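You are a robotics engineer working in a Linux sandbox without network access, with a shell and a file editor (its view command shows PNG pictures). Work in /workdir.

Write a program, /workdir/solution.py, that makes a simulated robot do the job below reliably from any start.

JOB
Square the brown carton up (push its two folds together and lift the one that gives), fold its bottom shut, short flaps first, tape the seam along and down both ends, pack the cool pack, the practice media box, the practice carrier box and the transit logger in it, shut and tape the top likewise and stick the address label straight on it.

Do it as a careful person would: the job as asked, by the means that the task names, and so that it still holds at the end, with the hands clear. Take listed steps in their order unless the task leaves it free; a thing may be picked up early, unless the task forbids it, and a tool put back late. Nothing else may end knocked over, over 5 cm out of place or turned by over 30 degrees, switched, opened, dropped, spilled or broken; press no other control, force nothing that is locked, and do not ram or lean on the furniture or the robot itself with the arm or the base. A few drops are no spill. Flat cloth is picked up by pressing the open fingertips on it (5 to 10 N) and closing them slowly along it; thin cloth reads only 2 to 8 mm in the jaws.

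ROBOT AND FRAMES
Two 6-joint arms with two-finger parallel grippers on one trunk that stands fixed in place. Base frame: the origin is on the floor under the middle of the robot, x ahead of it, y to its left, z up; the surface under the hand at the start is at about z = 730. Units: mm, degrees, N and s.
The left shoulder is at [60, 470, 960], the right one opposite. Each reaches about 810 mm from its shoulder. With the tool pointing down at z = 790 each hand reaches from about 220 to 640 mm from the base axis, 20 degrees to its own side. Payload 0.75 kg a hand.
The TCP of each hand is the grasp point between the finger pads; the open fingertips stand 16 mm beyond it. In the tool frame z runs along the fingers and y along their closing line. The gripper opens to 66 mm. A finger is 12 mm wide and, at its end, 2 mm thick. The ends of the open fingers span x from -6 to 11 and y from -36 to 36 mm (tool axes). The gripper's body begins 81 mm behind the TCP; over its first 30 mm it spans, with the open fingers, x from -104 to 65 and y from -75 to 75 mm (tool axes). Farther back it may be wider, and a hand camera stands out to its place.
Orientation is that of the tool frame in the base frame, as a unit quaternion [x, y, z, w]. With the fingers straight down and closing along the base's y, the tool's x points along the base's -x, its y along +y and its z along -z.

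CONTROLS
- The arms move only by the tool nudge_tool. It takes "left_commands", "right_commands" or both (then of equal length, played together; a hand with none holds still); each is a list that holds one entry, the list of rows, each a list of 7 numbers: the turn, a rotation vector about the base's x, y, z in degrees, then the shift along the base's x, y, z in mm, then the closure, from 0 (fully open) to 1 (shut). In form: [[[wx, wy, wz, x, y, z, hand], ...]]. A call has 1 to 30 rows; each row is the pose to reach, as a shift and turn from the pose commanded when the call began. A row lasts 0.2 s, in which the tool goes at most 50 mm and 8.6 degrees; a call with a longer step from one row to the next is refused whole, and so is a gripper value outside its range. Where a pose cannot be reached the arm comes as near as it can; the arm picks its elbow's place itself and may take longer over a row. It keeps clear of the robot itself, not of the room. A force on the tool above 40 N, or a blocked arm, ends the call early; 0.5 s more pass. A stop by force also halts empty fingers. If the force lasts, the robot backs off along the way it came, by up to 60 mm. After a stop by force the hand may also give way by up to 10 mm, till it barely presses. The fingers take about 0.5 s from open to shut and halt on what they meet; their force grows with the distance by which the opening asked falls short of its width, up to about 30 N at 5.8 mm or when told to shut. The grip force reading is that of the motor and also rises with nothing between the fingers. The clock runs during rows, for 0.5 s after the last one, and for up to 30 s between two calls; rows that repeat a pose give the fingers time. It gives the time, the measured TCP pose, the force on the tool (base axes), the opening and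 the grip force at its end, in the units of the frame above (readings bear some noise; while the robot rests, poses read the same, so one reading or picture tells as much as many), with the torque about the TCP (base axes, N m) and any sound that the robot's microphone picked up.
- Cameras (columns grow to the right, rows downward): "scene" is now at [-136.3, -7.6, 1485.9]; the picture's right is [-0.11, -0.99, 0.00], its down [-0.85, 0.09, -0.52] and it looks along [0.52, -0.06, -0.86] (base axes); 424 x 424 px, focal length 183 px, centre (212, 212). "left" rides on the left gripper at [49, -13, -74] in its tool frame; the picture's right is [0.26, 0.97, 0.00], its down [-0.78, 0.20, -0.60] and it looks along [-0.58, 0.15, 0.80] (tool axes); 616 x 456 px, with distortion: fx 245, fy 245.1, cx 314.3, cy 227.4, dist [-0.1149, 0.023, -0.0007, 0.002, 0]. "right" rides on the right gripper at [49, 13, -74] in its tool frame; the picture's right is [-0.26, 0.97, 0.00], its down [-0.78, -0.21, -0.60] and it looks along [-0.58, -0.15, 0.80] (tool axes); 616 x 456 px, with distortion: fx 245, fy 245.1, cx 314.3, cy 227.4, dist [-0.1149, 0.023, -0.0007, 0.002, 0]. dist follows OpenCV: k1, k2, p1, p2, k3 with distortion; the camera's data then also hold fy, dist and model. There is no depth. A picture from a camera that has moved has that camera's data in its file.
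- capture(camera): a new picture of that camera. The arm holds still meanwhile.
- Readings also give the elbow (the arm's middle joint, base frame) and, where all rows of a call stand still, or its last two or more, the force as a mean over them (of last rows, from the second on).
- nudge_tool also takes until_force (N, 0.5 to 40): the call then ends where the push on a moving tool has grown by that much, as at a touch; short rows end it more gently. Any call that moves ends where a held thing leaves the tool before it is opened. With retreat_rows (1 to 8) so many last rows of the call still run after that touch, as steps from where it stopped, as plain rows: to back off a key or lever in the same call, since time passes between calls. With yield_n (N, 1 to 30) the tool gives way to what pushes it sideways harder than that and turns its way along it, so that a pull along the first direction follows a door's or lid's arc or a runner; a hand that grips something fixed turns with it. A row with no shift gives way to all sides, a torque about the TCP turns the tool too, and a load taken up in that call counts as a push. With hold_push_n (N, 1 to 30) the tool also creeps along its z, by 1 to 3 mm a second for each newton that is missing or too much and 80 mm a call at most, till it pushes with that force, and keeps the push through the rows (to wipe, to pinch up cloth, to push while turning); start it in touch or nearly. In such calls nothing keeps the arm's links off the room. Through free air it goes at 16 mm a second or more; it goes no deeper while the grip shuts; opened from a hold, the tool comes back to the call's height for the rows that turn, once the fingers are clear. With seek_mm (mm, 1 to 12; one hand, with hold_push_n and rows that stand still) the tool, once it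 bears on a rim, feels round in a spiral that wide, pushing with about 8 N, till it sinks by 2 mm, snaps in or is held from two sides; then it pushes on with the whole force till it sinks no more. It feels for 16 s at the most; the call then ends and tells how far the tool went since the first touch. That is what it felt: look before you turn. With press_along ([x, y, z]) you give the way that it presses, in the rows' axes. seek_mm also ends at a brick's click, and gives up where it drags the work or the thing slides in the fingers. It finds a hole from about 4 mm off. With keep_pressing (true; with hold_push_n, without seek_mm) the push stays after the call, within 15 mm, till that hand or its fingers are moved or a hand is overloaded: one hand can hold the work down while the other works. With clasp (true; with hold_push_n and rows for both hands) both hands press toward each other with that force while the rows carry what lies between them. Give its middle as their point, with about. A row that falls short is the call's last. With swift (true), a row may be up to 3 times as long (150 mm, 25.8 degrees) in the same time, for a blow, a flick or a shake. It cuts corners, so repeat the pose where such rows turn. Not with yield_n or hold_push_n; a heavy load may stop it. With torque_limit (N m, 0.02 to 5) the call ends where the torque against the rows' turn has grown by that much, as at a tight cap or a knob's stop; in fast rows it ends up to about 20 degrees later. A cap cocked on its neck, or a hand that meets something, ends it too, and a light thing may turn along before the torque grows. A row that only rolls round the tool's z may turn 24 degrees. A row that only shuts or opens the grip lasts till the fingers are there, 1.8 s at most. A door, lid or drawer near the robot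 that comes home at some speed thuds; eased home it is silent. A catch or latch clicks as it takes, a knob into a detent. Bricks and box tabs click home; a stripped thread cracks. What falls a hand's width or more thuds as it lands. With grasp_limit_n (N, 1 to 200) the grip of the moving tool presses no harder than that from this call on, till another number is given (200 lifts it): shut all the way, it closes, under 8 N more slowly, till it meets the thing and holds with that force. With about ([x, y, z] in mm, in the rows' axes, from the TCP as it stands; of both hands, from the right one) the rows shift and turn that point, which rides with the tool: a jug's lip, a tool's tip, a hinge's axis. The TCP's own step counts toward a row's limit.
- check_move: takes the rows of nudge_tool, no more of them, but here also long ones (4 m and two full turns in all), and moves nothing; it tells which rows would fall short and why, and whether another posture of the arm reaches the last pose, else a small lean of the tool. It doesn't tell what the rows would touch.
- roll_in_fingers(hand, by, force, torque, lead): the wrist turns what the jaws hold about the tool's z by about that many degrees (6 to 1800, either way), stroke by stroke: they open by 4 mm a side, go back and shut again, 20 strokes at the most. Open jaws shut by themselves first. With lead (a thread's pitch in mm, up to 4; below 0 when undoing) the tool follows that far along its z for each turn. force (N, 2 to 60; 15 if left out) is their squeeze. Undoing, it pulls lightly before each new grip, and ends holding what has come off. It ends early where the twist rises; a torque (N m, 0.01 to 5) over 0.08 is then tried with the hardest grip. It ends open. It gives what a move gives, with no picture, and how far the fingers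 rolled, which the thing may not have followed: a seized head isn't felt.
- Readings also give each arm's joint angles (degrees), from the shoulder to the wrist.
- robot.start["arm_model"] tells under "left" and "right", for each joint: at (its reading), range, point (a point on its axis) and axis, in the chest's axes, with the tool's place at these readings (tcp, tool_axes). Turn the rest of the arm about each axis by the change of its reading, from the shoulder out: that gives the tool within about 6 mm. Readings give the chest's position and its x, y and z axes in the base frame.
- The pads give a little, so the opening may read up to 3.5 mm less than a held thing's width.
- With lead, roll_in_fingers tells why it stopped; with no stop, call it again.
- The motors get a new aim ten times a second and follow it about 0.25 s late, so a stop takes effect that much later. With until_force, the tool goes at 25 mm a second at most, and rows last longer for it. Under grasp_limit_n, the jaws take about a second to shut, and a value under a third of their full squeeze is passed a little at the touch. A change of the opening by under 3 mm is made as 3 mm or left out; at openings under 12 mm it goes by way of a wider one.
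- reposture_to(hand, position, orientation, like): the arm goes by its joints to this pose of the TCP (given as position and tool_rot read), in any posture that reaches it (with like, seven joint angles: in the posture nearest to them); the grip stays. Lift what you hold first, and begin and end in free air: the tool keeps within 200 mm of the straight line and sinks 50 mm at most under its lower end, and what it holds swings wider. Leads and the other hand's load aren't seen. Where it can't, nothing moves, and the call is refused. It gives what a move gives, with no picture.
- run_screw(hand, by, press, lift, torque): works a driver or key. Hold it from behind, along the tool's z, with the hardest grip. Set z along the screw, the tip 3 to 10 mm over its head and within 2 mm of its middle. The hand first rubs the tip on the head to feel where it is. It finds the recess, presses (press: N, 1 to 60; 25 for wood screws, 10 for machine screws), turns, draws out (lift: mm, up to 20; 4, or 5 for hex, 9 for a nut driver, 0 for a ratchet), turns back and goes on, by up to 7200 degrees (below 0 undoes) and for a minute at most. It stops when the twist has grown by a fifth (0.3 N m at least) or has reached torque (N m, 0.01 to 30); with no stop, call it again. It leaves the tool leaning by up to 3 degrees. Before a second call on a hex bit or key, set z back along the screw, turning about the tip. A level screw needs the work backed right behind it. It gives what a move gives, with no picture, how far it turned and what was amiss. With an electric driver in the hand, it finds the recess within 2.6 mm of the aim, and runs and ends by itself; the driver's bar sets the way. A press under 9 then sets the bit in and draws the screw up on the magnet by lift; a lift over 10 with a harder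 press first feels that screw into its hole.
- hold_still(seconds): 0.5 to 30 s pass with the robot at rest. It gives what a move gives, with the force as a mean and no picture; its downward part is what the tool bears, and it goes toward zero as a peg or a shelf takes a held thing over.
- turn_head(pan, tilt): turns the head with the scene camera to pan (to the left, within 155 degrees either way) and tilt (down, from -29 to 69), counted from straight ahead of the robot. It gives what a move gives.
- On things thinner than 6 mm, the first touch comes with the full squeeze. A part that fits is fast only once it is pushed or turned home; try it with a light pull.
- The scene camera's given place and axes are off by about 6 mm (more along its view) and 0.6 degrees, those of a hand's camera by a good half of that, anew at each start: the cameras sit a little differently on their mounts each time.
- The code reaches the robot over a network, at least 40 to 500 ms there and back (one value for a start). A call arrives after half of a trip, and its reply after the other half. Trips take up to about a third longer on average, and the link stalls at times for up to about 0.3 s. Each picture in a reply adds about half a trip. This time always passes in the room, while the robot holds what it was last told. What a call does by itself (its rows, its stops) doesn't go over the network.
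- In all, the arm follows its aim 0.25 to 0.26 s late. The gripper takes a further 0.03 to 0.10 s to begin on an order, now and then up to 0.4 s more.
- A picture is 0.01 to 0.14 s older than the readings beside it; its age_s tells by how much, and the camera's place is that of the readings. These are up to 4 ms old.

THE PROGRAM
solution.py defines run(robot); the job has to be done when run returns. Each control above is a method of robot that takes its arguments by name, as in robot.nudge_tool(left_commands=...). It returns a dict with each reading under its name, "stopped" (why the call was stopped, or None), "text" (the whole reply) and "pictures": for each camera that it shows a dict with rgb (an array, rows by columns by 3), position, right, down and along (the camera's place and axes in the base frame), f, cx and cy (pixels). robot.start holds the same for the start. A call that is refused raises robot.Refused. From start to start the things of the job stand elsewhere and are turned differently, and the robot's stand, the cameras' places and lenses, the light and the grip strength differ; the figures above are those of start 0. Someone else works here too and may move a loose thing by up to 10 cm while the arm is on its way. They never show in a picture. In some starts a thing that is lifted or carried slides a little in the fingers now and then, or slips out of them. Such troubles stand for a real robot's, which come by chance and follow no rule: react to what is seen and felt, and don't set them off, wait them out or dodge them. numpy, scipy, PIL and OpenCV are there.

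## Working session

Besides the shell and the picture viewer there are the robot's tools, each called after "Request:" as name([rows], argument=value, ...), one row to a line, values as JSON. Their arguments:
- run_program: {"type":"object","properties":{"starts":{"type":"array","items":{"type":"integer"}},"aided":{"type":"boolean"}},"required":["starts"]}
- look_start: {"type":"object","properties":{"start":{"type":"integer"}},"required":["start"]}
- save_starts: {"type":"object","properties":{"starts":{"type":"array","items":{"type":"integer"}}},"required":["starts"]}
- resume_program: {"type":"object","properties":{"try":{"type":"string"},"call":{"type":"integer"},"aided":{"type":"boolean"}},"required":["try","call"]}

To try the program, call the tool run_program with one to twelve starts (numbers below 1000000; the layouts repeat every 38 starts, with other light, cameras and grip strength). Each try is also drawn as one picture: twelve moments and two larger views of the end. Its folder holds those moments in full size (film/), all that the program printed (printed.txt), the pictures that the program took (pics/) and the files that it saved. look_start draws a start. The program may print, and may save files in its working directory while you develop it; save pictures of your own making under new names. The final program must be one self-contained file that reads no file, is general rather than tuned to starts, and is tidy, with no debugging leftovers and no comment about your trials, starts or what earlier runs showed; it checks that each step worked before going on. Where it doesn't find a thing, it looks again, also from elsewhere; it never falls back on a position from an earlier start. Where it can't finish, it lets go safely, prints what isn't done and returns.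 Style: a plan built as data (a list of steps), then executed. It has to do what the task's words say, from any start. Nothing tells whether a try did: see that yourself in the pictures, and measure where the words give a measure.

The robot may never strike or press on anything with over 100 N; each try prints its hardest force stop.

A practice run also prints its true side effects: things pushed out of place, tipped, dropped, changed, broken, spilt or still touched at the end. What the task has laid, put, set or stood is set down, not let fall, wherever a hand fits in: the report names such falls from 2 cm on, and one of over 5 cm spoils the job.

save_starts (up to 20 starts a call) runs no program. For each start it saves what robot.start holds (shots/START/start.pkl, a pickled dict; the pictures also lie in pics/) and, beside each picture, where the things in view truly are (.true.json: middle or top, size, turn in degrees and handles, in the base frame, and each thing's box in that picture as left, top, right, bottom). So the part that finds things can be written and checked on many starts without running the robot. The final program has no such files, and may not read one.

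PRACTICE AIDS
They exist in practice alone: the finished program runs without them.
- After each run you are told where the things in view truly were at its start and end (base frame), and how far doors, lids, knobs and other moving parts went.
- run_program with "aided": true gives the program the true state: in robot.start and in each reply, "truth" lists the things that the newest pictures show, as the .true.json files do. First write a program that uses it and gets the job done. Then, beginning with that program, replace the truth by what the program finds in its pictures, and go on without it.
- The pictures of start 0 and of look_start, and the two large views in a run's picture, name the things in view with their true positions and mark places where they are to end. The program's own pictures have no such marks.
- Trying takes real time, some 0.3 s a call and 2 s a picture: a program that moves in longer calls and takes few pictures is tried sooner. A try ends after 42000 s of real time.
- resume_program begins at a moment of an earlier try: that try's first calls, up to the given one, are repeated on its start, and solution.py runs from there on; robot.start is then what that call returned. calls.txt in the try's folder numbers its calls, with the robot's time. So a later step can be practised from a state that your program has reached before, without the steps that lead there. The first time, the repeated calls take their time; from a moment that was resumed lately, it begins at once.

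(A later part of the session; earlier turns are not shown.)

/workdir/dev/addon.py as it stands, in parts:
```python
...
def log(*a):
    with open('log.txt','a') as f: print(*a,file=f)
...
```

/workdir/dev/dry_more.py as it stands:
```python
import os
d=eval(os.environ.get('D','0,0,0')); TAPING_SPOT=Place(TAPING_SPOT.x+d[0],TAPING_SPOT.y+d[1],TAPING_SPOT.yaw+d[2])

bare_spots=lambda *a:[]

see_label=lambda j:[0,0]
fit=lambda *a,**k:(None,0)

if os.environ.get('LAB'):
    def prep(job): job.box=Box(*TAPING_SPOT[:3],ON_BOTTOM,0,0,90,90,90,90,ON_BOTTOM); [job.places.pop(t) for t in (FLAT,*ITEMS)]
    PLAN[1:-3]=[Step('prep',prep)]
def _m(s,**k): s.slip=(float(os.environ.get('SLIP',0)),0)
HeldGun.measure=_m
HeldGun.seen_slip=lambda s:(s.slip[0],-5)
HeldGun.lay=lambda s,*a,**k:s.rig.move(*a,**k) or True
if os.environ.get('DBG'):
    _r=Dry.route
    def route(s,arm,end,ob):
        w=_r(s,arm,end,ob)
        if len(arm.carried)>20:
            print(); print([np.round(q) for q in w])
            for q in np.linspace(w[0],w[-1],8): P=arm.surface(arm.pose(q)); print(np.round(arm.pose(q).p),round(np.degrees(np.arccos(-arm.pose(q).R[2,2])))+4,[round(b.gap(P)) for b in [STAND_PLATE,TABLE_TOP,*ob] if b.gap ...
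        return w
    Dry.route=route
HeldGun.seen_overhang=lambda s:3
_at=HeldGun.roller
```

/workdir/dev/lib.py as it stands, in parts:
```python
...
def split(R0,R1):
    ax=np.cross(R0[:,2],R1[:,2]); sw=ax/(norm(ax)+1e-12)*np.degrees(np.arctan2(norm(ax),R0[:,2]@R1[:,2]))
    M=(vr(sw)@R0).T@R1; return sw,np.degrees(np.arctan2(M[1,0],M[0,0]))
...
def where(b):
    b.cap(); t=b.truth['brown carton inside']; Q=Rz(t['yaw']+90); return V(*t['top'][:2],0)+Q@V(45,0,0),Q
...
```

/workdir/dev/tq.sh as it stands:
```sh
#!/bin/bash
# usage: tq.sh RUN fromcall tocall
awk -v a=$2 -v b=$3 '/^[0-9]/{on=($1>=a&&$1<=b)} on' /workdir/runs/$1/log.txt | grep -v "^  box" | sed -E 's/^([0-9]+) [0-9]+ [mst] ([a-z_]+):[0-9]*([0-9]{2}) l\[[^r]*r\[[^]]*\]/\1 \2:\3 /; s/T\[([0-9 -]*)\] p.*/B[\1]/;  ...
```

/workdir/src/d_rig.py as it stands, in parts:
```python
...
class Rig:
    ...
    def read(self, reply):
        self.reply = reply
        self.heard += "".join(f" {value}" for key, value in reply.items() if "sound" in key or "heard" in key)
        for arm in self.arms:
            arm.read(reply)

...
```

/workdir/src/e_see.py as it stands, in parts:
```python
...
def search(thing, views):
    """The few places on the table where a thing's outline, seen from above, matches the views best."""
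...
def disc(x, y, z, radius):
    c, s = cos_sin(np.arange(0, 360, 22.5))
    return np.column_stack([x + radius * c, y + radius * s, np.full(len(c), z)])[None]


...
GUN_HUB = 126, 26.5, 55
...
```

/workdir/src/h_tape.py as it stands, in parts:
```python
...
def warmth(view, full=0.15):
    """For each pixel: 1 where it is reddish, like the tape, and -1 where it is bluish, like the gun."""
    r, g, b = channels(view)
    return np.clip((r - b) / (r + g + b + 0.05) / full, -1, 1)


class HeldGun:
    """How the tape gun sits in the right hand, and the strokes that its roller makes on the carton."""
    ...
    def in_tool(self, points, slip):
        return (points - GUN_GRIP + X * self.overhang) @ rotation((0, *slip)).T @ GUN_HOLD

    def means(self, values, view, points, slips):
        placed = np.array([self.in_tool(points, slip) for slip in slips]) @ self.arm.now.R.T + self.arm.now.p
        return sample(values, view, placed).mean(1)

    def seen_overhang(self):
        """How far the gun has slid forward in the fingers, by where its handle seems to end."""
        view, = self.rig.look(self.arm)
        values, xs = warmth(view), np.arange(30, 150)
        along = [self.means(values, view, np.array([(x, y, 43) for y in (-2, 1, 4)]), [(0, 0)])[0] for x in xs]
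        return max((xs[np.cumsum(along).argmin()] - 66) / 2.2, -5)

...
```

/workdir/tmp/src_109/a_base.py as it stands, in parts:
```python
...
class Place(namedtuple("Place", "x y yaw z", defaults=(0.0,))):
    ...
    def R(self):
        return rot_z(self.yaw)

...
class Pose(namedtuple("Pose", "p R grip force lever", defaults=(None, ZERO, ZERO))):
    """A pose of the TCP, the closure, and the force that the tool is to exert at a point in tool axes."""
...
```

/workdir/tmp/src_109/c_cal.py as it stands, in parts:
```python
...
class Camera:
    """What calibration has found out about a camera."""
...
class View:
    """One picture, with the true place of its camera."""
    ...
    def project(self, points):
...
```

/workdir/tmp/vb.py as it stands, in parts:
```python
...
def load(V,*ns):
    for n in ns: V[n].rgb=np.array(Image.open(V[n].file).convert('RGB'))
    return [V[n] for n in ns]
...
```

```bash
cd /workdir && cat dev/addon.py | head -150; cat dev/dry.py | head -80
```

```text
# ======== DEV ADD-ON
import pickle,time,sys,base64,zlib
np.set_printoptions(precision=1,suppress=True,linewidth=220,legacy='1.21')
def I(v): return '['+' '.join('%d'%round(x) for x in np.ravel(v))+']'
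def log(*a):
    with open('log.txt','a') as f: print(*a,file=f)
def caller():
    f=sys._getframe(2)
    while f.f_code.co_name in('travel','approach','park','<lambda>','wrapped','move','settle','find','see_box','lay','<dictcomp>','<listcomp>'): f=f.f_back
    return f.f_code.co_name,f.f_lineno
def true_box(T):
    th=[180-t['now'] if 'back' in n else t['now'] for n,t in T.items() if n.endswith('wall')]; th=th[0] if th else 90
    c,s=cos_sin(th); M={'front':vec(0,75*c,-75*s-1.75),'back':vec(0,-75*c,75*s+1.75),'left':vec(0,110+1.75*s,1.75*c),'right':vec(0,-110-1.75*s,-1.75*c)}; A=[];B=[]
    for n,t in T.items():
        w=n.split()
        if n=='brown carton': A.append(M['front']); B.append(t['centre'])
        elif w[-1]=='wall': A.append(M[w[2]]); B.append(t['centre'])
        elif w[-1]=='flap': A.append(M[w[2]]+X*(1 if w[3]=='top' else -1)*(50.75 if w[2] in('front','back') else 47)); B.append(t['pivot'])
    if len(A)<3: return '?'
    A=np.array(A);B=SPY.mine(np.array(B,float)); R=Rotation.align_vectors(B-B.mean(0),A-A.mean(0))[0].as_matrix(); O=B.mean(0)-R@A.mean(0)-Z*TABLE
    fl=' '.join(''.join(w[0] for w in n.split()[2:4])+'%d'%t['now'] for n,t in sorted(T.items(),key=lambda a:a[0].split()[::-1]) if 'flap' in n and abs(t['now'])>2.5)
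    yaw=bearing(-R[0,1],R[1,1]); u=rot_z(-yaw)@R[:,0]
    return f"T{I((*O[:2],yaw,O[2]))} p{bearing(-u[2],u[0]):.0f} r{R[2,1]*57.3:.0f} s{th-90:.0f} {fl}"
def true_place(thing,T,raw=False):
    n={GUN:'blue tape gun',FLAT:'brown carton'}.get(thing,thing.name); t=T.get(n)
    if not t: return None
    p=vec(*(t['handles'][0] if thing is GUN else t['centre'])); yaw=t['yaw']+90*(thing in(LABEL,FLAT))
    return p if raw else vec(*SPY.mine(p)[:2],yaw+SPY.yaw,p[2]-TABLE,t['tilt'])
class Spy:
    def __init__(s,robot): s.r=robot; s.start=robot.start; s.Refused=robot.Refused; s.n=0; s.T={}; s.all={}; s.yaw=0; s.shift=ZERO; s.clock=0
    def mine(s,p): return p@rot_z(s.yaw).T+s.shift
    def __getattr__(s,name):
        def call(**k):
            s.n+=1; o=getattr(s.r,name)(**k)
            if name=='capture': s.T.update({t['name']:t for t in o.get('truth',[])}); s.all.update(s.T)
            else: s.T={}; s.clock=o.get('clock',0)
            if o.get('stopped'): log('  STOP',s.n,o['stopped'][:400])
            for l in o['text'].splitlines():
                if 'short' in l: log('  SHORT',s.n,l[:10],l[50:170])
            return o
        return call
def note(rig,kind):
    fn,line=caller(); job=JOB; F=job.box.rim if job.box and not job.box.pitch and fn not in('pick','take_gun') else job.places.get(FLAT,ROOM) if fn in('buckle','slide_flat') else ROOM
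    heard=rig.heard[HEARD[0]:] if len(rig.heard)>=HEARD[0] else rig.heard; HEARD[0]=len(rig.heard); n=SPY.n; extra=''
    if fn in WATCH and kind=='m':
        SPY.capture(camera='scene'); extra=true_box(SPY.T)
        for a,h in job.held.items():
            t=true_place(h[0],SPY.T); extra+=' held'+I(t) if t is not None else ''
            if h[0] is GUN and t is not None:
                t=SPY.T['blue tape gun']; o,c=(SPY.mine(vec(*p)) for p in (t['handles'][0],t['centre'])); G=a.now.R@GUN_HOLD.T; w=np.degrees(np.cross(unit((93,17.5,0)),unit((c-o)@G)))
                extra='R'+I(job.box.lid.local(c+G@rotation(w)@vec(141,-50.5,0)))+'w'+I(w[1:])+' '+extra
    if GUNS and job.held.get(rig.right,[0])[0] is GUN and job.box: extra='roller'+I(GUNS[-1].roller())+' '+extra
    log(n,'%.0f'%SPY.clock,kind,f'{fn}:{line}',*[a.name[0]+I(F.local(a.now.tip))+'e'+I((a.now.tip-a.goal.tip)@F.R)+('g%.0f'%a.gap if a.gap<64 else '')+('F'+I(a.wrench[:3]) if norm(a.wrench[:3])>22 else '')+('b'+I(a.bias*10) if abs(a.bias[1:3]).max()>.6 else '') for a in rig.arms],heard.strip(),extra)
def wrap(cls,name,after):
    f=getattr(cls,name)
    def wrapped(s,*a,**k):
        r=f(s,*a,**k); after(s,r,*a); return r
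    setattr(cls,name,wrapped)
HEARD=[0]; GUNS=[]; JOB=SPY=None
wrap(Rig,'move',lambda s,r,*a:note(s,'m')); wrap(Rig,'travel',lambda s,r,*a:note(s,'t')); wrap(Rig,'settle',lambda s,r,*a:note(s,'s'))
wrap(Job,'find',lambda s,r,t,*a:log('  find',t.name,I(r[:3]),*['T'+I(p) for p in [true_place(t,SPY.T)] if p is not None]))
wrap(Box,'fitted',lambda s,r,*a:log('  box',I(r[0][:4]),'s%.0f'%r[0].shear,I(r[0][6:10]),'%.2f'%r[1],true_box(SPY.T)))
wrap(HeldGun,'__init__',lambda s,r,*a:GUNS.append(s))
def gun_truth(s,r,*a):
    t=SPY.T.get('blue tape gun'); out=''
    if t:
        o,c=(GUN_HOLD@s.arm.now.R.T@(SPY.mine(vec(*p))-s.arm.now.p) for p in (t['handles'][0],t['centre'])); w=np.degrees(np.cross(unit((93,17.5,0)),unit(c-o))); out='T'+I((*(o+rotation(w)@vec(46,0,0)),*w[1:]))
    log('  gun',vec(*r),I(GUN_HOLD@s.in_tool(GUN_ROLLER,r)-GUN_ROLLER+GUN_GRIP),out)
wrap(HeldGun,'seen_slip',gun_truth)
_lab=see_label
def see_label(job):
    g=label_spot(job.box)
    try: r=_lab(job); log('  label',r); return r
    finally: t=true_place(LABEL,SPY.T); t is None or log('   true',I(g.local(vec(*t[:2],t[3]+TABLE))),'%.1f'%(t[2]-g.yaw),t[4])
_bare=bare_spots
def bare_spots(*a): r=_bare(*a); log('  bare',r); return r
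def keep(rig,views,*a):
    with open('views.pkl','ab') as f:
        for k,v in enumerate(views): pickle.dump((SPY.n-len(views)+1+k,v.camera.name,v.camera.white,v.p,v.R,v.K,v.dist,v.camera.arm and tuple(v.camera.arm.now),dict(SPY.T),SPY.yaw,SPY.shift,JOB.box and tuple(JOB.box),caller()),f)
wrap(Rig,'look',keep)
THINGS={t.name:t for t in (*ITEMS,GUN,LABEL,FLAT)}
def flat(o):
    if isinstance(o,Thing): return ('thing',o.name)
    if isinstance(o,Arm): return ('arm',o.name)
    if isinstance(o,dict): return ('dict',[(flat(k),flat(v)) for k,v in o.items()])
    if isinstance(o,(tuple,list,set)): return (type(o).__name__,[flat(x) for x in o])
    return ('raw',o)
def grow(o):
    k,v=o
    if k=='raw': return v
    if k=='thing': return THINGS[v]
    if k=='arm': return getattr(JOB.rig,v)
    if k=='dict': return {grow(a):grow(b) for a,b in v}
    v=[grow(x) for x in v]; return {'tuple':tuple,'list':list,'set':set}[k](v) if k in('tuple','list','set') else globals()[k](*v)
def holders(): return [JOB,*JOB.rig.arms,*JOB.rig.cameras.values()]
def run(robot):
    global JOB,SPY
    SPY=Spy(robot); JOB=job=Job(SPY); t0=time.time(); first=0
    if STATE:
        name,SPY.n,SPY.yaw,SPY.shift,state=pickle.loads(zlib.decompress(base64.b64decode(STATE))); first=[s.name for s in PLAN].index(FIRST or name)
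        for h,d in zip(holders(),state): vars(h).update(grow(d))
    for i,step in list(enumerate(PLAN+[Step('end',None)]))[first:]:
        if i>first:
            job.rig.read(SPY.hold_still(seconds=.5))
            pickle.dump((step.name,SPY.n,SPY.yaw,SPY.shift,[flat({k:v for k,v in vars(h).items() if k not in('rig','gun')}) for h in holders()]),open(f'ck{i}.pkl','wb'))
        log('==',i,step.name,'call',SPY.n,'clock %.0f'%SPY.clock,time.strftime('%T'))
        if i>LAST or not step.action: break
        def action(*a):
            try: return step.action(*a)
            except Trouble as t: log('!!',t); raise
            except Exception: import traceback; log('!!',traceback.format_exc()); raise
        if not perform(job,step._replace(action=action,tries=min(step.tries,TRIES))): print('GAVE UP at',i); break
        if i==0 and SPY.all:
            P=[(true_place(t,SPY.all,1),p) for t,p in job.places.items()]; A=np.array([a[:2] for a,p in P if a is not None]); B=np.array([p[:2] for a,p in P if a is not None]); a,b=A-A.mean(0),B-B.mean(0)
            SPY.yaw=bearing((a[:,0]*b[:,1]-a[:,1]*b[:,0]).sum(),(a*b).sum()); SPY.shift=vec(*B.mean(0),0)-rot_z(SPY.yaw)@vec(*A.mean(0),0)
            log('frame',SPY.yaw,SPY.shift,*[t.name[-11:]+I(p[:3])+I(p[:2]-true_place(t,SPY.all)[:2]) for t,p in job.places.items() if true_place(t,SPY.all) is not None])
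import inspect as INS
import glob,sys,json,collections
for f in sorted(glob.glob('/workdir/src/[a-z]_*.py')): exec(compile(open(f).read().replace('[1] < 12.5','[1] < -13').replace('missed = lack[2] > 12','missed = False'),f,'exec'))
np.set_printoptions(precision=1,suppress=True,linewidth=200)
def layout(s):
    T={}
    for f in sorted(glob.glob(f'/workdir/shots/{s}/pics/*.true.json')):
        for t in json.load(open(f))['things']: T.setdefault(t['name'],t)
    P=lambda n,d=0:Place(*T[n]['centre'][:2],T[n]['yaw']+d); g=T.get('blue tape gun',dict(handles=[[395,-366]],yaw=5)); t=T['brown carton inside']
    out={i:P(i.name) for i in ITEMS}; out[GUN]=Place(*g['handles'][0][:2],g['yaw']); out[LABEL]=P('address label',90)
    out[FLAT]=Place(*Place(*t['top'][:2],t['yaw']+90).world((45,0,0))[:2],t['yaw']+90); return out
class Dry(Rig):
    def __init__(s):
        s.left,s.right=s.arms=Arm('left'),Arm('right'); s.heard='rip '*30+'snap'
        for a in s.arms:
            a.q=a.joints(camera_at(a,*np.array(LOOKOUTS[a.name][0]),Y*a.side)); a.now=a.pose(a.q,0); a.start_afresh(0); a.aim=a.q; a.gap=66
    def play(s,track,**k):
        st=[f for f in INS.stack(0)[1:] if '/src/' in f.filename and f.filename[13]>'e' and f.function not in('travel','approach','park','<lambda>')][0]; line=f'{st.function}:{st.lineno}'
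        CLOCK[0]+=len(track)*.2+.9
        for row in track:
            pts={a:a.surface(a.pose(a.q,a.now.grip)) for a in s.arms}
            for a,(aim,(q,pose)) in row.items():
                def note(k,v,lim):
                    if v<lim: e=W[line,a.name[0],k]; e[START]=min(e.get(START,999),round(v))
                note('margin',min(a.margin(q),a.margin(aim)),3); note('step',-abs(q-a.q).max(),-16); note('q5',q[4],10); len(a.carried)>20 and st.function in('take_gun','put_gun_back','tape_seam') and a.surface(a.now)[:,2].min()>760 and note('level',100*a.now.R[2,2],-42); note('elbow',q[2],52)
                a.q=q; a.now=a.pose(q,pose.grip); P=pts[a]=a.surface(a.now); n=len(hand_points(0)); body=P[60:n]
                note('plate',STAND_PLATE.gap(P[:n]),24); note('table',TABLE_TOP.gap(body),10); note('leaflet',LEAFLET_ZONE.gap(P),0)
                for t,p in JOB.places.items():
                    if t is not FLAT and not (pose.grip==1 and st.function in('pick','take_gun') and not len(a.carried)): note(t.name.split()[-2],min(b.gap(P) for b in t.blocks(p)),3)
                if JOB.box and st.function not in('stand_up','turn_over','slide_box','open_up','square_up','fold_short_flaps','fold_far_flap') or JOB.box and 'travel' in [f.function for f in INS.stack(0)[1:3]]:
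                    F=JOB.box.faces(); g=np.linspace(0,1,14)[:,None,None]; E=np.concatenate([(F[:,0]*(1-g)+F[:,1]*g)*(1-h)+(F[:,3]*(1-g)+F[:,2]*g)*h for h in np.linspace(0,1,7)]).reshape(-1,3)
                    from scipy.spatial import cKDTree
                    note('box',cKDTree(JOB.box.middle.world(E)).query(P if 'travel' in [f.function for f in INS.stack(0)[1:3]] else body)[0].min(),7)
            note('hands',np.linalg.norm(pts[s.left][::3,None]-pts[s.right][:n:3],axis=2).min(),28)
cmd=Arm.command
Arm.command=lambda s,q,pose:(cmd(s,q,pose)[0],(q,pose))
Job.find=lambda s,t,*a,**k:s.places[t]
def see(s,**k):
    if INS.stack(0)[1].function=='spread_flaps': s.box=s.box._replace(near=-15,far=-15)
    return s.box
Job.see_box=see
Dry.look=lambda s,*a:[]
Box.fitted=lambda s,*a,**k:(JOB.box,1)
HeldGun.measure=check_hold=lambda *a:None
Rig=lambda robot:Dry()
W=collections.defaultdict(dict)
try: exec(open('/workdir/dev/dry_more.py').read())
except FileNotFoundError: pass
for START in eval(sys.argv[1]):
    JOB=job=Job(None); job.places=layout(START); CLOCK=[0]; choose_spots(job)
    try:
        for step in eval('PLAN['+(sys.argv[2] if len(sys.argv)>2 else '1:')+']'): step.action(job,*step.arguments)
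    except Trouble as t: print(START,step.name,t)
    print(START,round(CLOCK[0]),end='; ')
print()
for k,v in W.items(): print(*k,' '.join('%d:%d'%e for e in sorted(v.items(),key=lambda e:e[1])[:4]),'n%d'%len(v))
```

```bash
cd /workdir && for d in runs/113_start*; do echo "== $d"; grep -n "!!\|STOP\|SHORT" $d/log.txt | cut -c1-170 | head -12; done
```

```text
== runs/113_start119
251:!! the tape has gaps
380:!! the tape has gaps
505:!! the tape has gaps
614:!! the tape has gaps
== runs/113_start122
== runs/113_start155
== runs/113_start159
== runs/113_start161
== runs/113_start163
239:!! the roller is caught
245:  SHORT 318 right hand arm can: row 29 (row 29: joint 5 at its end (1 is at the shoulder); short by 10.0 mm and 4.0 degrees)
247:  SHORT 321 right hand arm can: row 1 (row 1: joint 5 at its end (1 is at the shoulder); short by 7.0 mm and 2.0 degrees)
== runs/113_start165
== runs/113_start167
50:  STOP 73 stopped in row 1 (left hand): the force on the tool passed its limit at 40 N (the readings are from after the stop); the commanded pose is now the measured o
51:!! stopped in row 1 (left hand): the force on the tool passed its limit at 40 N
331:!! the practice media box is not squarely in the fingers
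352:!! the practice media box is not squarely in the fingers
== runs/113_start168
51:!! neither fold gave
311:!! things keep moving
528:!! no tape comes off the gun
== runs/113_start169
215:!! no tape comes off the gun
308:!! no tape comes off the gun
368:!! no tape comes off the gun
428:!! no tape comes off the gun
508:!! no tape comes off the gun
== runs/113_start56
35:!! the carton has stayed flat
259:!! the tape has gaps
== runs/113_start95
```

```bash
cd /workdir && cat > dev/gs.py <<'E'
import glob,re,sys
from collections import defaultdict
import numpy as np
T=defaultdict(list)
for r in sys.argv[1:]:
  for f in sorted(glob.glob('/workdir/runs/%s_start*/log.txt'%r)):
    L=open(f).read().split('\n'); last=''
    for i,l in enumerate(L):
        m=re.match(r'(\d+) \d+ [mst] ([a-z_]+):(\d+)',l)
        if m: last=m[2]; n=m[1]
        t=re.search(r'gun \[(.*?)\].*T\[(.*)\]',l)
        if t:
            e=list(map(float,t[1].split())); tr=list(map(float,t[2].split()))
            T[last].append((*e,*tr,f.split('/')[-2]+':'+n))
for k,v in T.items():
    A=np.array([x[:7] for x in v]); d=A[:,:2]-A[:,5:7]
    print(k,len(A),'err mean',d.mean(0).round(1),'sd',d.std(0).round(1),'true range',A[:,5:7].min(0),A[:,5:7].max(0))
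    for x,dd in zip(v,d):
        if abs(dd-np.median(d,0)).max()>4.5: print('   ',x)
E
python3 dev/gs.py 109 113 | cut -c1-150 | head -70
```

```text
take_gun 216 err mean [ 340.3 -427.6] sd [59.4 42.9] true range [-7. 29.] [172.  29.]
    (336.0, -381.0, 19.0, 336.0, -380.0, 19.0, 29.0, 0.0, '109_start115:215')
    (336.0, -381.0, 19.0, 336.0, -380.0, 19.0, 29.0, 0.0, '109_start115:218')
    (336.0, -381.0, 19.0, 336.0, -380.0, 19.0, 29.0, 0.0, '109_start115:221')
    (339.0, -382.0, 18.0, 337.0, -382.0, 18.0, 29.0, 0.0, '109_start115:630')
    (339.0, -382.0, 18.0, 337.0, -382.0, 18.0, 29.0, 0.0, '109_start115:633')
    (338.0, -382.0, 18.0, 337.0, -382.0, 18.0, 29.0, 0.0, '109_start115:636')
    (359.0, -460.0, -2.0, 359.0, -459.0, -1.0, 29.0, 0.0, '109_start118:253')
    (363.0, -460.0, -2.0, 359.0, -459.0, -1.0, 29.0, 0.0, '109_start118:256')
    (359.0, -461.0, -1.0, 359.0, -459.0, -1.0, 29.0, 0.0, '109_start118:260')
    (361.0, -463.0, -1.0, 360.0, -463.0, -1.0, 29.0, 0.0, '109_start118:588')
    (362.0, -463.0, -1.0, 360.0, -463.0, -1.0, 29.0, 0.0, '109_start118:591')
    (361.0, -464.0, 0.0, 360.0, -463.0, -1.0, 29.0, 0.0, '109_start118:594')
    (346.0, -358.0, 4.0, 348.0, -357.0, 3.0, 29.0, 0.0, '109_start119:223')
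    (346.0, -358.0, 4.0, 348.0, -357.0, 3.0, 29.0, 0.0, '109_start119:226')
    (340.0, -358.0, 4.0, 348.0, -357.0, 3.0, 29.0, 0.0, '109_start119:229')
    (355.0, -357.0, 3.0, 356.0, -356.0, 3.0, 29.0, 0.0, '109_start119:295')
    (351.0, -357.0, 3.0, 356.0, -356.0, 3.0, 29.0, 0.0, '109_start119:298')
    (348.0, -357.0, 4.0, 356.0, -356.0, 3.0, 29.0, 0.0, '109_start119:302')
    (353.0, -362.0, 4.0, 355.0, -361.0, 4.0, 29.0, 0.0, '109_start119:622')
    (351.0, -362.0, 4.0, 355.0, -361.0, 4.0, 29.0, 0.0, '109_start119:625')
    (348.0, -362.0, 5.0, 355.0, -361.0, 4.0, 29.0, 0.0, '109_start119:628')
    (354.0, -366.0, 5.0, 356.0, -364.0, 4.0, 29.0, 0.0, '109_start119:753')
    (351.0, -366.0, 5.0, 356.0, -364.0, 4.0, 29.0, 0.0, '109_start119:756')
    (347.0, -366.0, 6.0, 356.0, -364.0, 4.0, 29.0, 0.0, '109_start119:761')
    (354.0, -361.0, 3.0, 354.0, -360.0, 2.0, 29.0, 0.0, '109_start119:833')
    (352.0, -361.0, 3.0, 354.0, -360.0, 2.0, 29.0, 0.0, '109_start119:836')
    (345.0, -361.0, 4.0, 354.0, -360.0, 2.0, 29.0, 0.0, '109_start119:841')
    (351.0, -395.0, 8.0, 348.0, -395.0, 8.0, 29.0, 0.0, '109_start120:246')
    (350.0, -395.0, 8.0, 348.0, -395.0, 8.0, 29.0, 0.0, '109_start120:249')
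    (347.0, -397.0, 9.0, 348.0, -395.0, 8.0, 29.0, 0.0, '109_start120:254')
    (350.0, -398.0, 9.0, 349.0, -398.0, 9.0, 29.0, 0.0, '109_start120:585')
    (350.0, -398.0, 9.0, 349.0, -398.0, 9.0, 29.0, 0.0, '109_start120:588')
    (349.0, -398.0, 9.0, 349.0, -398.0, 9.0, 29.0, 0.0, '109_start120:593')
    (351.0, -356.0, 1.0, 351.0, -354.0, 1.0, 29.0, 0.0, '109_start122:224')
    (348.0, -356.0, 1.0, 351.0, -354.0, 1.0, 29.0, 0.0, '109_start122:227')
    (346.0, -356.0, 1.0, 351.0, -354.0, 1.0, 29.0, 0.0, '109_start122:230')
    (345.0, -361.0, 1.0, 345.0, -359.0, 0.0, 29.0, 0.0, '109_start122:290')
    (344.0, -360.0, 1.0, 345.0, -359.0, 0.0, 29.0, 0.0, '109_start122:293')
    (341.0, -360.0, 1.0, 345.0, -359.0, 0.0, 29.0, 0.0, '109_start122:296')
    (360.0, -361.0, 2.0, 360.0, -359.0, 1.0, 29.0, 0.0, '109_start122:649')
    (359.0, -361.0, 2.0, 360.0, -359.0, 1.0, 29.0, 0.0, '109_start122:652')
    (356.0, -361.0, 2.0, 360.0, -359.0, 1.0, 29.0, 0.0, '109_start122:655')
    (353.0, -454.0, 9.0, 350.0, -455.0, 10.0, 29.0, 0.0, '109_start128:230')
    (352.0, -453.0, 9.0, 350.0, -455.0, 10.0, 29.0, 0.0, '109_start128:233')
    (355.0, -453.0, 9.0, 350.0, -455.0, 10.0, 29.0, 0.0, '109_start128:236')
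    (354.0, -456.0, 10.0, 350.0, -457.0, 10.0, 29.0, 0.0, '109_start128:575')
    (354.0, -455.0, 10.0, 350.0, -457.0, 10.0, 29.0, 0.0, '109_start128:578')
    (354.0, -456.0, 10.0, 350.0, -457.0, 10.0, 29.0, 0.0, '109_start128:581')
    (355.0, -331.0, -7.0, 353.0, -331.0, -7.0, 29.0, 0.0, '109_start56:185')
    (354.0, -331.0, -7.0, 353.0, -331.0, -7.0, 29.0, 0.0, '109_start56:188')
    (354.0, -331.0, -7.0, 353.0, -331.0, -7.0, 29.0, 0.0, '109_start56:191')
    (366.0, -335.0, -6.0, 364.0, -334.0, -7.0, 29.0, 0.0, '109_start56:531')
    (365.0, -335.0, -6.0, 364.0, -334.0, -7.0, 29.0, 0.0, '109_start56:534')
    (365.0, -335.0, -7.0, 364.0, -334.0, -7.0, 29.0, 0.0, '109_start56:537')
    (364.0, -334.0, -7.0, 363.0, -332.0, -7.0, 29.0, 0.0, '109_start56:600')
    (364.0, -333.0, -7.0, 363.0, -332.0, -7.0, 29.0, 0.0, '109_start56:603')
    (365.0, -333.0, -7.0, 363.0, -332.0, -7.0, 29.0, 0.0, '109_start56:607')
    (360.0, -335.0, -7.0, 359.0, -333.0, -7.0, 29.0, 0.0, '109_start56:672')
    (361.0, -335.0, -7.0, 359.0, -333.0, -7.0, 29.0, 0.0, '109_start56:675')
    (360.0, -335.0, -7.0, 359.0, -333.0, -7.0, 29.0, 0.0, '109_start56:680')
    (361.0, -336.0, -6.0, 360.0, -335.0, -6.0, 29.0, 0.0, '109_start56:797')
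    (360.0, -336.0, -6.0, 360.0, -335.0, -6.0, 29.0, 0.0, '109_start56:800')
    (360.0, -336.0, -6.0, 360.0, -335.0, -6.0, 29.0, 0.0, '109_start56:805')
    (405.0, -365.0, 6.0, 403.0, -364.0, 6.0, 29.0, 0.0, '109_start76:201')
    (406.0, -365.0, 6.0, 403.0, -364.0, 6.0, 29.0, 0.0, '109_start76:204')
    (406.0, -365.0, 6.0, 403.0, -364.0, 6.0, 29.0, 0.0, '109_start76:209')
    (407.0, -364.0, 4.0, 404.0, -364.0, 4.0, 29.0, 0.0, '109_start76:532')
    (406.0, -365.0, 4.0, 404.0, -364.0, 4.0, 29.0, 0.0, '109_start76:535')
    (407.0, -365.0, 4.0, 404.0, -364.0, 4.0, 29.0, 0.0, '109_start76:540')Exception ignored on flushing sys.stdout:
BrokenPipeError: [Errno 32] Broken pipe
```

```bash
cd /workdir && dev/tq.sh 113_start163 280 322 190; sed -n 295,315p runs/113_start168/log.txt | cut -c1-170
```

```text
280 roll:83 e[-1 2 -5]g18 roller[-2 -28 1]  gun(-6.6 -1.1) T[5 -1 20 -3 -1]
282 roll:83 e[-1 1 -5]g18 roller[-2 -12 1] 
283 land:70 e[-1 -4 -1]g18 roller[-4 -17 26] 
284 land:71 e[0 -1 1]g18 roller[-4 -91 26]  gun(-6.6 -0.1) T[6 -1 20 -4 0]
286 land:73 e[0 0 0]g18 roller[-4 -90 21] 
286 land:74 e[0 0 0]g18 roller[-4 -90 21] 
287 land:75 e[1 2 -9]g18 roller[-6 -89 3]  gun(-5.6 -2.1) T[6 -2 20 -3 0]
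289 roll:83 e[-3 6 -4]g18 roller[-10 -79 4]  gun(-5.6 -1.6) T[6 -2 20 -4 0]
291 roll:83 e[-1 1 -4]g18 rip roller[-5 -65 3]  gun(-7.6 -1.1) T[6 -2 20 -6 -1]
293 roll:83 e[0 1 -4]g18 rip roller[-6 -49 2]  gun(-7.6 -1.6) T[5 -2 21 -5 0]
295 roll:83 e[0 1 -4]g18 rip roller[-5 -30 2]  gun(-8.6 -1.6) T[6 -2 21 -6 -1]
297 roll:83 e[0 1 -4]g18 rip roller[-5 -11 2]  gun(-8.6 -1.6) T[5 -2 21 -6 0]
299 roll:83 e[-1 0 -5]g18 rip roller[-6 6 1]  gun(-8.6 -1.1) T[4 -2 20 -6 0]
301 roll:83 e[0 1 -5]g18 roller[-6 25 1]  gun(-8.6 -1.6) T[4 -1 20 -6 0]
303 roll:83 e[-2 0 -6]g18 roller[-8 47 1] 
304 land:70 e[-1 -1 1]g18 roller[4 44 27] 
305 land:71 e[0 0 2]g18 roller[6 -35 27]  gun(-3.9 -1.1) T[9 -2 23 -2 0]
307 land:73 e[-1 -1 1]g18 roller[4 -35 23] 
307 land:74 e[-1 -1 1]g18 roller[4 -35 23] 
308 land:75 e[0 1 -6]g18 snap, rip roller[3 -36 6]  gun( 17.2 -13.2) T[9 -3 23 -3 0]
310 roll:83 e[-4 7 -1]g18 rip roller[-2 -25 15] 
311 withdraw:24 e[-4 -4 8]g18 roller[4 -28 23] 
312 withdraw:25 e[-2 0 -2]g18 roller[1 -26 32] 
312 withdraw:26 e[-2 0 -2]g18 roller[1 -26 32] 
!! the roller is caught
313 let_go:92 e[-1 0 -1]g18 roller[0 -27 31] 
314 let_go:93 e[0 -2 1]g18 roller[-23 -29 42] 
315 let_go:94 e[0 -1 0]g18 roller[-32 -53 42] 
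316 put_gun_back:83 e[3 1 1]g18 snap roller[16 -307 355]  gun(-4.3 -1.2) T[11 -3 24 -3 0] SHORT 318 right hand arm can: row 29 (row 29: joint 5 at its end (1 is at the shoulder); short by 10
320 put_gun_back:89 e[0 1 -4]g18 roller[-199 -225 -48]  SHORT 321 right hand arm can: row 1 (row 1: joint 5 at its end (1 is at the shoulder); short by 7.0 mm and 2.0 degrees)
322 put_gun_back:90 e[1 1 -3]g18 roller[-197 -221 -49] 

392 597 m turn_over:1403 l[2 184 26]e[-1 -1 0] r[-5 -184 23]e[-1 0 -3]g0  
393 599 t turn_over:1403 l[1 186 25]e[-3 1 -1] r[-3 -185 26]e[-1 0 0]g0  
  box [409 -118 20 126] s-1 [90 90 90 90] 0.99 T[412 -116 21 126] p90 r-0 s-2 bb90 fb90 lb90 rb90
397 601 m turn_over:1403 l[3 140 -75]e[0 0 -1] r[-3 -140 -75]e[0 -1 -1]g0  
  box [406 -114 24 126] s-1 [90 90 90 90] 0.99 T[412 -116 21 126] p90 r0 s-2 bb90 fb90 lb90 rb90
401 604 m turn_over:1403 l[6 185 26]e[2 0 0] r[-3 -184 24]e[-1 0 -1]g0  
402 605 t turn_over:1403 l[5 185 25]e[0 1 -1] r[-3 -185 26]e[-1 0 0]g0  
  box [409 -121 20 126] s-1 [90 90 90 90] 0.99 T[412 -116 21 126] p90 r-0 s-2 bb90 fb90 lb90 rb90
406 608 m turn_over:1403 l[0 142 -74]e[-4 2 0] r[-3 -142 -75]e[0 -2 -1]g0  
  box [406 -114 24 126] s-1 [90 90 90 90] 0.99 T[412 -116 21 126] p90 r-0 s-2 bb90 fb90 lb90 rb90
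410 611 m turn_over:1403 l[5 183 27]e[1 -1 1] r[-2 -186 23]e[0 -1 -2]g0  
411 612 t turn_over:1403 l[5 184 26]e[1 -1 1] r[-2 -186 25]e[0 -2 -1]g0  
  box [410 -121 19 126] s-1 [90 90 90 90] 0.99 T[412 -116 21 126] p90 r-0 s-2 bb90 fb90 lb90 rb90
415 615 m turn_over:1403 l[1 140 -73]e[-2 0 1] r[-3 -141 -74]e[0 -1 1]g0  
  box [405 -113 24 126] s-1 [90 90 90 90] 0.99 T[412 -116 21 126] p90 r0 s-2 bb90 fb90 lb90 rb90
419 618 m turn_over:1403 l[5 183 27]e[1 0 1] r[-3 -187 23]e[-1 -1 -2]g0  
!! things keep moving
420 619 m let_go:2092 l[4 184 28]e[-1 1 2] r[-4 -188 24]e[0 -1 0]g12  
421 620 m let_go:2093 l[4 207 41]e[-2 0 0] r[-4 -211 37]e[-1 0 0]g12  
422 622 m let_go:2094 l[14 231 90]e[-1 0 0] r[-13 -234 88]e[0 1 -2]g12  
423 629 t let_go:2101 l[145 457 78]e[0 0 4] r[-189 -311 73]e[2 0 0]  
```

```bash
cd /workdir && sed -i "s/t=re.search(r'gun /t=re.match(r'  gun /" dev/gs.py && python3 dev/gs.py 109 113 | cut -c1-150 | head -60; cat tmp/ev.py; cat tmp/vb.py
```

```text
grip_gun 65 err mean [-0.   0.4] sd [0.5 0.8] true range [-1. -2.] [1. 1.]
tape_seam 63 err mean [-1.2  1.2] sd [1.9 1.3] true range [-11.  -1.] [13.  1.]
    (11.6, -6.7, -2.0, 1.0, 7.0, 7.0, 0.0, '113_start168:680')
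    (13.6, 0.0, -4.0, 2.0, 1.0, 6.0, 1.0, '113_start169:485')
land 146 err mean [-1.7  0.8] sd [2.2 1.8] true range [-11.  -3.] [11.  2.]
    (-21.6, -3.2, 2.0, -3.0, 18.0, -10.0, 0.0, '109_start122:727')
    (-12.6, 8.2, 3.0, -3.0, 18.0, -11.0, 0.0, '109_start122:732')
    (17.2, -13.2, 9.0, -3.0, 23.0, -3.0, 0.0, '113_start163:308')
roll 794 err mean [-1.4  0.3] sd [1.8 1.6] true range [-12.  -5.] [11. 10.]
    (21.1, -12.6, 12.0, -1.0, 17.0, -1.0, -1.0, '109_start119:793')
    (-9.6, -5.8, 3.0, -3.0, 18.0, -10.0, 0.0, '109_start122:717')
    (-21.6, -3.8, 2.0, -3.0, 18.0, -9.0, 0.0, '109_start122:719')
    (-12.6, 9.8, 2.0, -3.0, 19.0, -10.0, 0.0, '109_start122:721')
    (-20.6, -1.2, 1.0, -3.0, 19.0, -12.0, 1.0, '109_start122:723')
    (4.5, 5.0, 4.0, 0.0, 14.0, 7.0, -1.0, '109_start76:574')
    (4.5, 5.0, 4.0, -1.0, 14.0, 7.0, -1.0, '109_start76:576')
    (4.5, 4.5, 4.0, 0.0, 14.0, 7.0, -1.0, '109_start76:584')
    (4.5, 4.5, 4.0, 0.0, 14.0, 7.0, -1.0, '109_start76:586')
    (4.5, 5.0, 3.0, 0.0, 14.0, 7.0, -1.0, '109_start76:588')
    (17.3, -13.2, 6.0, -4.0, 19.0, -8.0, 0.0, '113_start119:411')
    (-9.5, -5.4, 0.0, -3.0, 15.0, -9.0, 0.0, '113_start122:646')
    (-9.5, -3.4, -1.0, -2.0, 15.0, -10.0, 1.0, '113_start122:650')
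    (21.3, -12.1, 8.0, -1.0, 18.0, 3.0, -1.0, '113_start163:268')
run_the_gun 53 err mean [-1.4  0.6] sd [1.1 1.5] true range [-10.  -2.] [8. 1.]
    (4.5, 4.5, 4.0, 0.0, 14.0, 7.0, -1.0, '109_start76:582')
down_the_end 363 err mean [-1.6 -0. ] sd [1.5 1.6] true range [-11. -14.] [5. 1.]
    (-18.6, -3.8, 1.0, -2.0, 18.0, -11.0, -1.0, '109_start122:755')
    (-21.6, -11.8, 2.0, -2.0, 18.0, -10.0, -3.0, '109_start122:757')
    (-21.6, -12.8, 2.0, -2.0, 18.0, -10.0, -4.0, '109_start122:759')
    (-21.6, -12.8, 2.0, -1.0, 18.0, -9.0, -5.0, '109_start122:761')
    (-3.8, -12.0, -4.0, -2.0, 11.0, -4.0, -7.0, '109_start56:754')
    (-10.5, -5.9, -1.0, -2.0, 16.0, -10.0, -1.0, '113_start122:665')
    (-9.5, -5.4, 2.0, -2.0, 18.0, -7.0, -1.0, '113_start122:669')
    (-9.5, -6.4, 2.0, -2.0, 18.0, -7.0, -2.0, '113_start122:671')
put_gun_back 67 err mean [-1.2  0.7] sd [4.7 2.1] true range [-16.  -1.] [24.  3.]
    (18.9, -11.6, 6.0, 2.0, 15.0, -16.0, 1.0, '109_start56:568')
    (17.2, 1.4, 13.0, 1.0, 16.0, 24.0, -1.0, '109_start88:318')
exec(open('tmp/vb.py').read())
if len(sys.argv)>1 and sys.argv[1]!='-': exec(open(sys.argv[1]).read())
D=pickle.load(open('tmp/guns.pkl','rb'))
class O: pass
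def one(o):
    r,n0,L=o
    g=HeldGun.__new__(HeldGun); g.slip=g.hub_error=np.zeros(2); g.overhang=0; g.arm=O(); g.arm.gap=20; g.rig=O(); E=[]
    for d in L:
        v=View.__new__(View); v.camera=Camera('right'); v.camera.white=d['white']; v.p,v.R,v.K,v.dist,v.maps=d['p'],d['R'],d['K'],d['dist'],{}; v.rgb=np.array(Image.open(d['file']).convert('RGB'))
        g.arm.now=Pose(*d['now']); g.rig.look=lambda a:[v]
        if d['kind']=='seen_overhang': g.overhang=g.seen_overhang(); continue
        h=g.hub_error
        try: s=g.seen_slip()
        except Trouble: continue
        a,b=v.project(np.array([g.arm.now.p+g.arm.now.R@g.in_tool(GUN_ROLLER+Z*25,s),d['end']]))
        E.append((d['n'],*(a-b),h is not g.hub_error,*g.hub_error,*d['w'][1:]))
    return r,n0,np.array(E)
res=multiprocessing.Pool(2).map(one,D); pickle.dump(res,open('tmp/res.pkl','wb'))
A=[]
for r,n0,E in res:
    if not len(E): continue
    E[:,1:3]-=np.median(E[:12,1:3],axis=0); e=np.hypot(*E[:,1:3].T); A+=list(zip(e,E[:,3]))
    if (e>12).any(): print(r,n0,'seen %d/%d'%(E[:,3].sum(),len(E)),'bad',(e>12).sum(),*['%d(%d,%d%s)'%(*x[:3],'' if x[3] else 'h') for x in E[e>12][:5]])
A=np.array(A); print(len(A),'seen',A[:,1].mean(),np.percentile(A[:,0],(50,90,97,99)),(A[:,0]>12).sum())
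import glob,pickle,sys
from PIL import Image
for f in sorted(glob.glob('/workdir/src/[a-z]_*.py')): exec(compile(open(f).read(),f,'exec'))
np.set_printoptions(precision=1,suppress=True,linewidth=200)
def I(v): return '['+' '.join('%d'%round(x) for x in np.ravel(v))+']'
def views(run):
    out={}; f=open(f'/workdir/runs/{run}/views.pkl','rb')
    pics=sorted(glob.glob(f'/workdir/runs/{run}/pics/*.png'),key=lambda p:int(p.split('/')[-1].split('_')[0])); calls=[int(l.split()[0]) for l in open(f'/workdir/runs/{run}/calls.txt') if 'capture' in l]; files=dict(zip(calls[::-1],pics[::-1]))
    while True:
        try: n,name,white,p,R,K,dist,now,T,yaw,shift,box,who=pickle.load(f)
        except EOFError: return out
        v=View.__new__(View); v.camera=Camera(name); v.camera.white=white; v.p,v.R,v.K,v.dist,v.maps=p,R,K,dist,{}; v.T=T; v.box=box and Box(*box); v.who=who; v.now=now and Pose(*now); v.mine=lambda p,yaw=yaw,shift=shift:np.asarray(p,float)@rot_z(yaw).T+shift
        v.file=files.get(n); out[n]=v
def load(V,*ns):
    for n in ns: V[n].rgb=np.array(Image.open(V[n].file).convert('RGB'))
    return [V[n] for n in ns]
def draw(vs,faces,out='/workdir/tmp/m.png',scale=1):
    ims=[]
    for v in vs:
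        im=v.rgb.copy()
        for F,col in zip(faces,[(255,0,0),(0,255,0),(0,0,255)]):
            for face in outline(F,8): cv2.polylines(im,[(v.project(face)*16).astype(np.int32)],True,col,1,cv2.LINE_AA,4)
        if v.camera.name!='scene': im=im[::-1,::-1]
        ims.append(np.pad(im,((0,456-len(im)),(0,0),(0,0))))
    Image.fromarray(cv2.resize(np.hstack(ims),None,fx=scale,fy=scale,interpolation=cv2.INTER_AREA)).save(out)
```

```bash
cd /workdir && dev/tq.sh 113_start163 240 280 150
```

```text
240 take_gun:68 e[1 0 -1]g38 
241 take_gun:72 e[-3 -1 -2]g38 
242 ease:34 e[0 0 0]g38 
243 grip_gun:54 e[0 0 0]g20  gun(-0.8 0.5) T[3 1 14 0 0]
246 take_gun:75 e[1 2 5]g20 roller[-197 -210 -62] 
248 take_gun:76 e[2 -1 3]g20 roller[-4 -314 314] 
250 tape_seam:95 e[0 -2 10]g19 roller[3 -149 80]  gun(-2.2 1.6) T[4 1 15 1 0]
253 up_the_end:62 e[2 0 3]g18 roller[1 -140 -46] 
254 up_the_end:63 e[1 0 -1]g18 roller[2 -140 -51] 
255 up_the_end:64 e[0 -2 -2]g18 roller[0 -130 -52] 
256 up_the_end:65 e[-1 4 -3]g19 rip roller[-2 -124 -53] 
257 up_the_end:67 e[-2 9 -5]g19 rip, rip roller[-5 -118 -10] 
258 run_the_gun:72 e[1 -2 -5]g18 roller[-1 -126 22] 
259 land:70 e[1 -3 -5]g18 roller[-1 -128 22] 
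260 land:71 e[2 -1 -1]g18 roller[2 -101 24]  gun(2.7 1.7) T[9 0 18 7 1]
262 land:73 e[2 -2 -2]g18 roller[2 -102 20] 
263 land:74 e[-1 1 0]g18 roller[0 -101 22] 
264 land:75 e[1 0 0]g18 rip roller[2 -100 12]  gun(1.5 0.7) T[9 0 18 5 0]
266 roll:83 e[0 -1 -2]g18 rip roller[0 -96 12]  gun(0.7 0.6) T[8 0 18 4 -1]
268 roll:83 e[0 -2 -1]g18 roller[0 -78 12]  gun( 21.3 -12.1) T[8 -1 18 3 -1]
270 roll:83 e[-3 6 -1]g19 rip roller[-5 -49 23]  gun(-2.5 -1.6) T[7 -2 19 -1 -1]
272 roll:83 e[0 0 -4]g18 roller[-2 -49 1]  gun(-5.6 -2.1) T[6 -2 20 -3 0]
274 roll:83 e[0 0 -4]g18 roller[-1 -31 1] 
275 run_the_gun:78 e[0 1 -4]g18 roller[-1 -30 1] 
276 run_the_gun:79 e[0 1 -4]g18 roller[-1 -30 1] 
277 run_the_gun:80 e[0 1 -4]g18 roller[-1 -30 1] 
278 run_the_gun:81 e[0 1 -4]g18 roller[-1 -30 1]  gun(-5.6 -1.6) T[6 -1 20 -4 -1]
280 roll:83 e[-1 2 -5]g18 roller[-2 -28 1]  gun(-6.6 -1.1) T[5 -1 20 -3 -1]
```

```bash
cd /workdir && grep -l "guns.pkl" tmp/*.py dev/*.py; for f in $(grep -l "guns.pkl','wb'" tmp/*.py dev/*.py); do cat $f; done; ls -la tmp/guns.pkl
```

```text
tmp/ds.py
tmp/ev.py
tmp/sh.py
exec(open('tmp/vb.py').read())
import os
out=[]
for d in sorted(glob.glob('runs/10[0-9]_start*')):
    r=d[5:]
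    if not os.path.exists(d+'/views.pkl'): continue
    V=views(r); cur=None
    for n,v in V.items():
        if v.who[0]=='seen_overhang': cur=[]; out.append((r,n,cur))
        elif v.who[0]!='seen_slip': 
            if v.camera.name!='scene': cur=None
            continue
        if cur is None or not v.file or 'blue tape gun' not in v.T: continue
        t=v.T['blue tape gun']; o,c=(v.mine(vec(*p)) for p in (t['handles'][0],t['centre'])); G=v.now.R@GUN_HOLD.T; w=np.degrees(np.cross(unit((93,17.5,0)),unit((c-o)@G)))
        cur.append(dict(n=n,file=v.file,white=v.camera.white,p=v.p,R=v.R,K=v.K,dist=v.dist,now=tuple(v.now),end=c+G@rotation(w)@vec(141,-50.5,25),w=w,kind=v.who[0]))
out=[o for o in out if len(o[2])>3]
pickle.dump(out,open('tmp/guns.pkl','wb')); print(len(out),sum(len(o[2]) for o in out),sorted({o[0].split('start')[1] for o in out}))
-rw-r--r-- 1 agent agent 1588918 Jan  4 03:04 tmp/guns.pkl
```

```bash
cd /workdir && sed -i "s#runs/10\[0-9\]_start\*#runs/1[01][0-9]_start*#" tmp/ds.py && python3 tmp/ds.py && time python3 tmp/ev.py | cut -c1-200 | tail -32
```

```text
118 3364 ['1', '11', '115', '118', '119', '120', '122', '128', '13', '14', '155', '159', '16', '161', '163', '165', '167', '168', '17', '18', '19', '3', '39', '41', '45', '51', '52', '53', '56', '57', '7', '76', '78', '8', '80', '81', '82', '86', '88', '9', '92', '95']
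107_start56 589 seen 40/40 bad 2 590(14,7) 667(-3,-11)
107_start76 549 seen 24/24 bad 3 567(12,-1) 575(12,0) 580(12,0)
107_start8 582 seen 34/34 bad 2 678(-6,14) 681(-9,11)
107_start82 348 seen 32/32 bad 1 452(-10,-6)
107_start86 602 seen 25/25 bad 1 672(12,0)
107_start88 243 seen 54/54 bad 12 375(10,9) 377(10,8) 379(9,10) 383(8,11) 386(8,9)
107_start88 473 seen 64/64 bad 2 553(-11,-4) 642(8,9)
109_start119 317 seen 27/27 bad 1 332(14,2)
109_start119 643 seen 26/26 bad 5 695(-10,-9) 697(-10,-9) 699(-8,-8) 703(-7,-9) 705(-28,-8)
109_start119 775 seen 7/7 bad 1 794(-55,-100)
109_start120 269 seen 25/25 bad 1 337(-5,-11)
109_start122 670 seen 37/37 bad 15 714(-17,-2) 716(-16,-8) 718(-20,-14) 720(-4,12) 722(-67,37)
109_start56 206 seen 33/33 bad 1 265(-10,-5)
109_start56 693 seen 25/25 bad 1 761(13,8)
109_start76 224 seen 24/24 bad 1 290(10,10)
109_start76 554 seen 25/25 bad 4 577(16,0) 583(15,-1) 585(16,0) 587(14,0)
109_start78 276 seen 34/34 bad 1 354(-12,-2)
109_start86 376 seen 31/31 bad 2 401(-13,-3) 426(-13,-3)
111_start119 243 seen 4/4 bad 1 278(-43,-5)
113_start119 366 seen 34/34 bad 11 412(-49,-123) 418(-7,-9) 428(-12,-7) 430(-11,-9) 435(-7,-13)
113_start119 517 seen 32/32 bad 7 576(-13,0) 578(-19,-1) 580(-16,-3) 582(-19,-6) 587(-18,-5)
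113_start119 664 seen 26/26 bad 3 711(-12,-4) 713(-15,-7) 715(-15,-3)
113_start119 797 seen 35/35 bad 2 854(-22,-3) 856(-18,-3)
113_start119 1143 seen 30/30 bad 7 1197(-13,0) 1199(-18,-7) 1201(-15,-7) 1205(-20,-4) 1208(-17,-4)
113_start122 250 seen 31/31 bad 2 316(-13,-3) 327(-16,-1)
113_start122 600 seen 32/32 bad 9 645(-13,-4) 647(-16,-5) 649(-13,-4) 655(21,-16) 657(-12,-3)
113_start161 239 seen 43/43 bad 2 351(-12,0) 357(-14,-1)
113_start161 630 seen 26/26 bad 1 692(-17,2)
113_start163 251 seen 21/21 bad 7 269(-47,-84) 273(-13,-1) 290(-10,-5) 294(-13,-1) 306(-6,-11)
113_start168 266 seen 34/34 bad 3 302(13,2) 310(15,3) 352(-12,-4)
113_start56 250 seen 31/31 bad 1 304(-3,-11)
3238 seen 1.0 [ 2.9  9.1 13.8 17.6] 161
real	4m55.388s
user	7m58.530s
sys	1m29.565s
```

```bash
cd /workdir && cat > tmp/e2.py <<'E'
exec(open('tmp/vb.py').read())
D=pickle.load(open('tmp/guns.pkl','rb'))
class O: pass
want={('109_start119',794),('113_start119',412),('113_start163',269),('113_start163',309),('109_start122',720),('109_start122',722),('111_start119',278)}
ims=[]
for r,n0,L in D:
    if not any((r,d['n']) in want for d in L): continue
    g=HeldGun.__new__(HeldGun); g.slip=g.hub_error=np.zeros(2); g.overhang=0; g.arm=O(); g.arm.gap=20; g.rig=O()
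    for d in L:
        if d['kind']!='seen_overhang' and (r,d['n']) not in want: continue
        v=View.__new__(View); v.camera=Camera('right'); v.camera.white=d['white']; v.p,v.R,v.K,v.dist,v.maps=d['p'],d['R'],d['K'],d['dist'],{}; v.rgb=np.array(Image.open(d['file']).convert('RGB'))
        g.arm.now=Pose(*d['now']); g.rig.look=lambda a:[v]
        if d['kind']=='seen_overhang': g.overhang=g.seen_overhang(); continue
        slips = np.mgrid[-24:22, -12:12:0.5].reshape(2, -1).T
        roll, hub = (g.means(warmth(v), v, np.vstack([disc(*GUN_HUB, radius)[0] for radius in radii]), slips) for radii in ((39, 43, 47), (25, 29, 33)))
        s=roll-hub; near=abs(slips-d['w'][1:]).max(1)<6; i=s.argmax(); j=np.where(near,s,-9).argmax()
        print(r,d['n'],'over %.1f'%g.overhang,d['w'][1:],'best',slips[i],'%.2f %.2f'%(roll[i],hub[i]),'near',slips[j],'%.2f %.2f'%(roll[j],hub[j]))
        im=v.rgb.copy()
        for k,col in ((i,(255,0,0)),(j,(0,255,0))):
            P=g.in_tool(disc(*GUN_HUB,36)[0],slips[k])@g.arm.now.R.T+g.arm.now.p
            cv2.polylines(im,[v.project(P).astype(np.int32)],True,col,1)
        ims.append(im[:, 100:520])
ims+=[ims[0]*0]*(8-len(ims))
Image.fromarray(np.vstack([np.hstack(ims[:4]),np.hstack(ims[4:])])).save('tmp/m.png')
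E
python3 tmp/e2.py
```

```text
109_start119 794 over 15.0 [-0.9 -0.6] best [ 21. -12.] 0.19 -0.30 near [-4.   2.5] 0.57 0.10
109_start122 720 over 11.4 [-9.4 -0.5] best [-14.  -1.] 0.26 -0.04 near [-14.  -1.] 0.26 -0.04
109_start122 722 over 11.4 [-10.    0.4] best [-18. -12.] 0.24 -0.02 near [-14.  -1.] 0.26 0.02
111_start119 278 over 5.0 [10.1 -1.2] best [ 10. -12.] 0.49 0.17 near [9.  0.5] 0.25 -0.04
113_start119 412 over 9.5 [-7.7 -0.4] best [ 17. -12.] 0.33 -0.08 near [-10.   -0.5] 0.43 0.02
113_start163 269 over 7.7 [ 3.2 -0.8] best [ 21.  -11.5] 0.41 -0.03 near [-1.   1.5] 0.53 0.10
113_start163 309 over 7.7 [-3.3 -0.4] best [-8. -2.] 0.54 0.13 near [-8. -2.] 0.54 0.13
```

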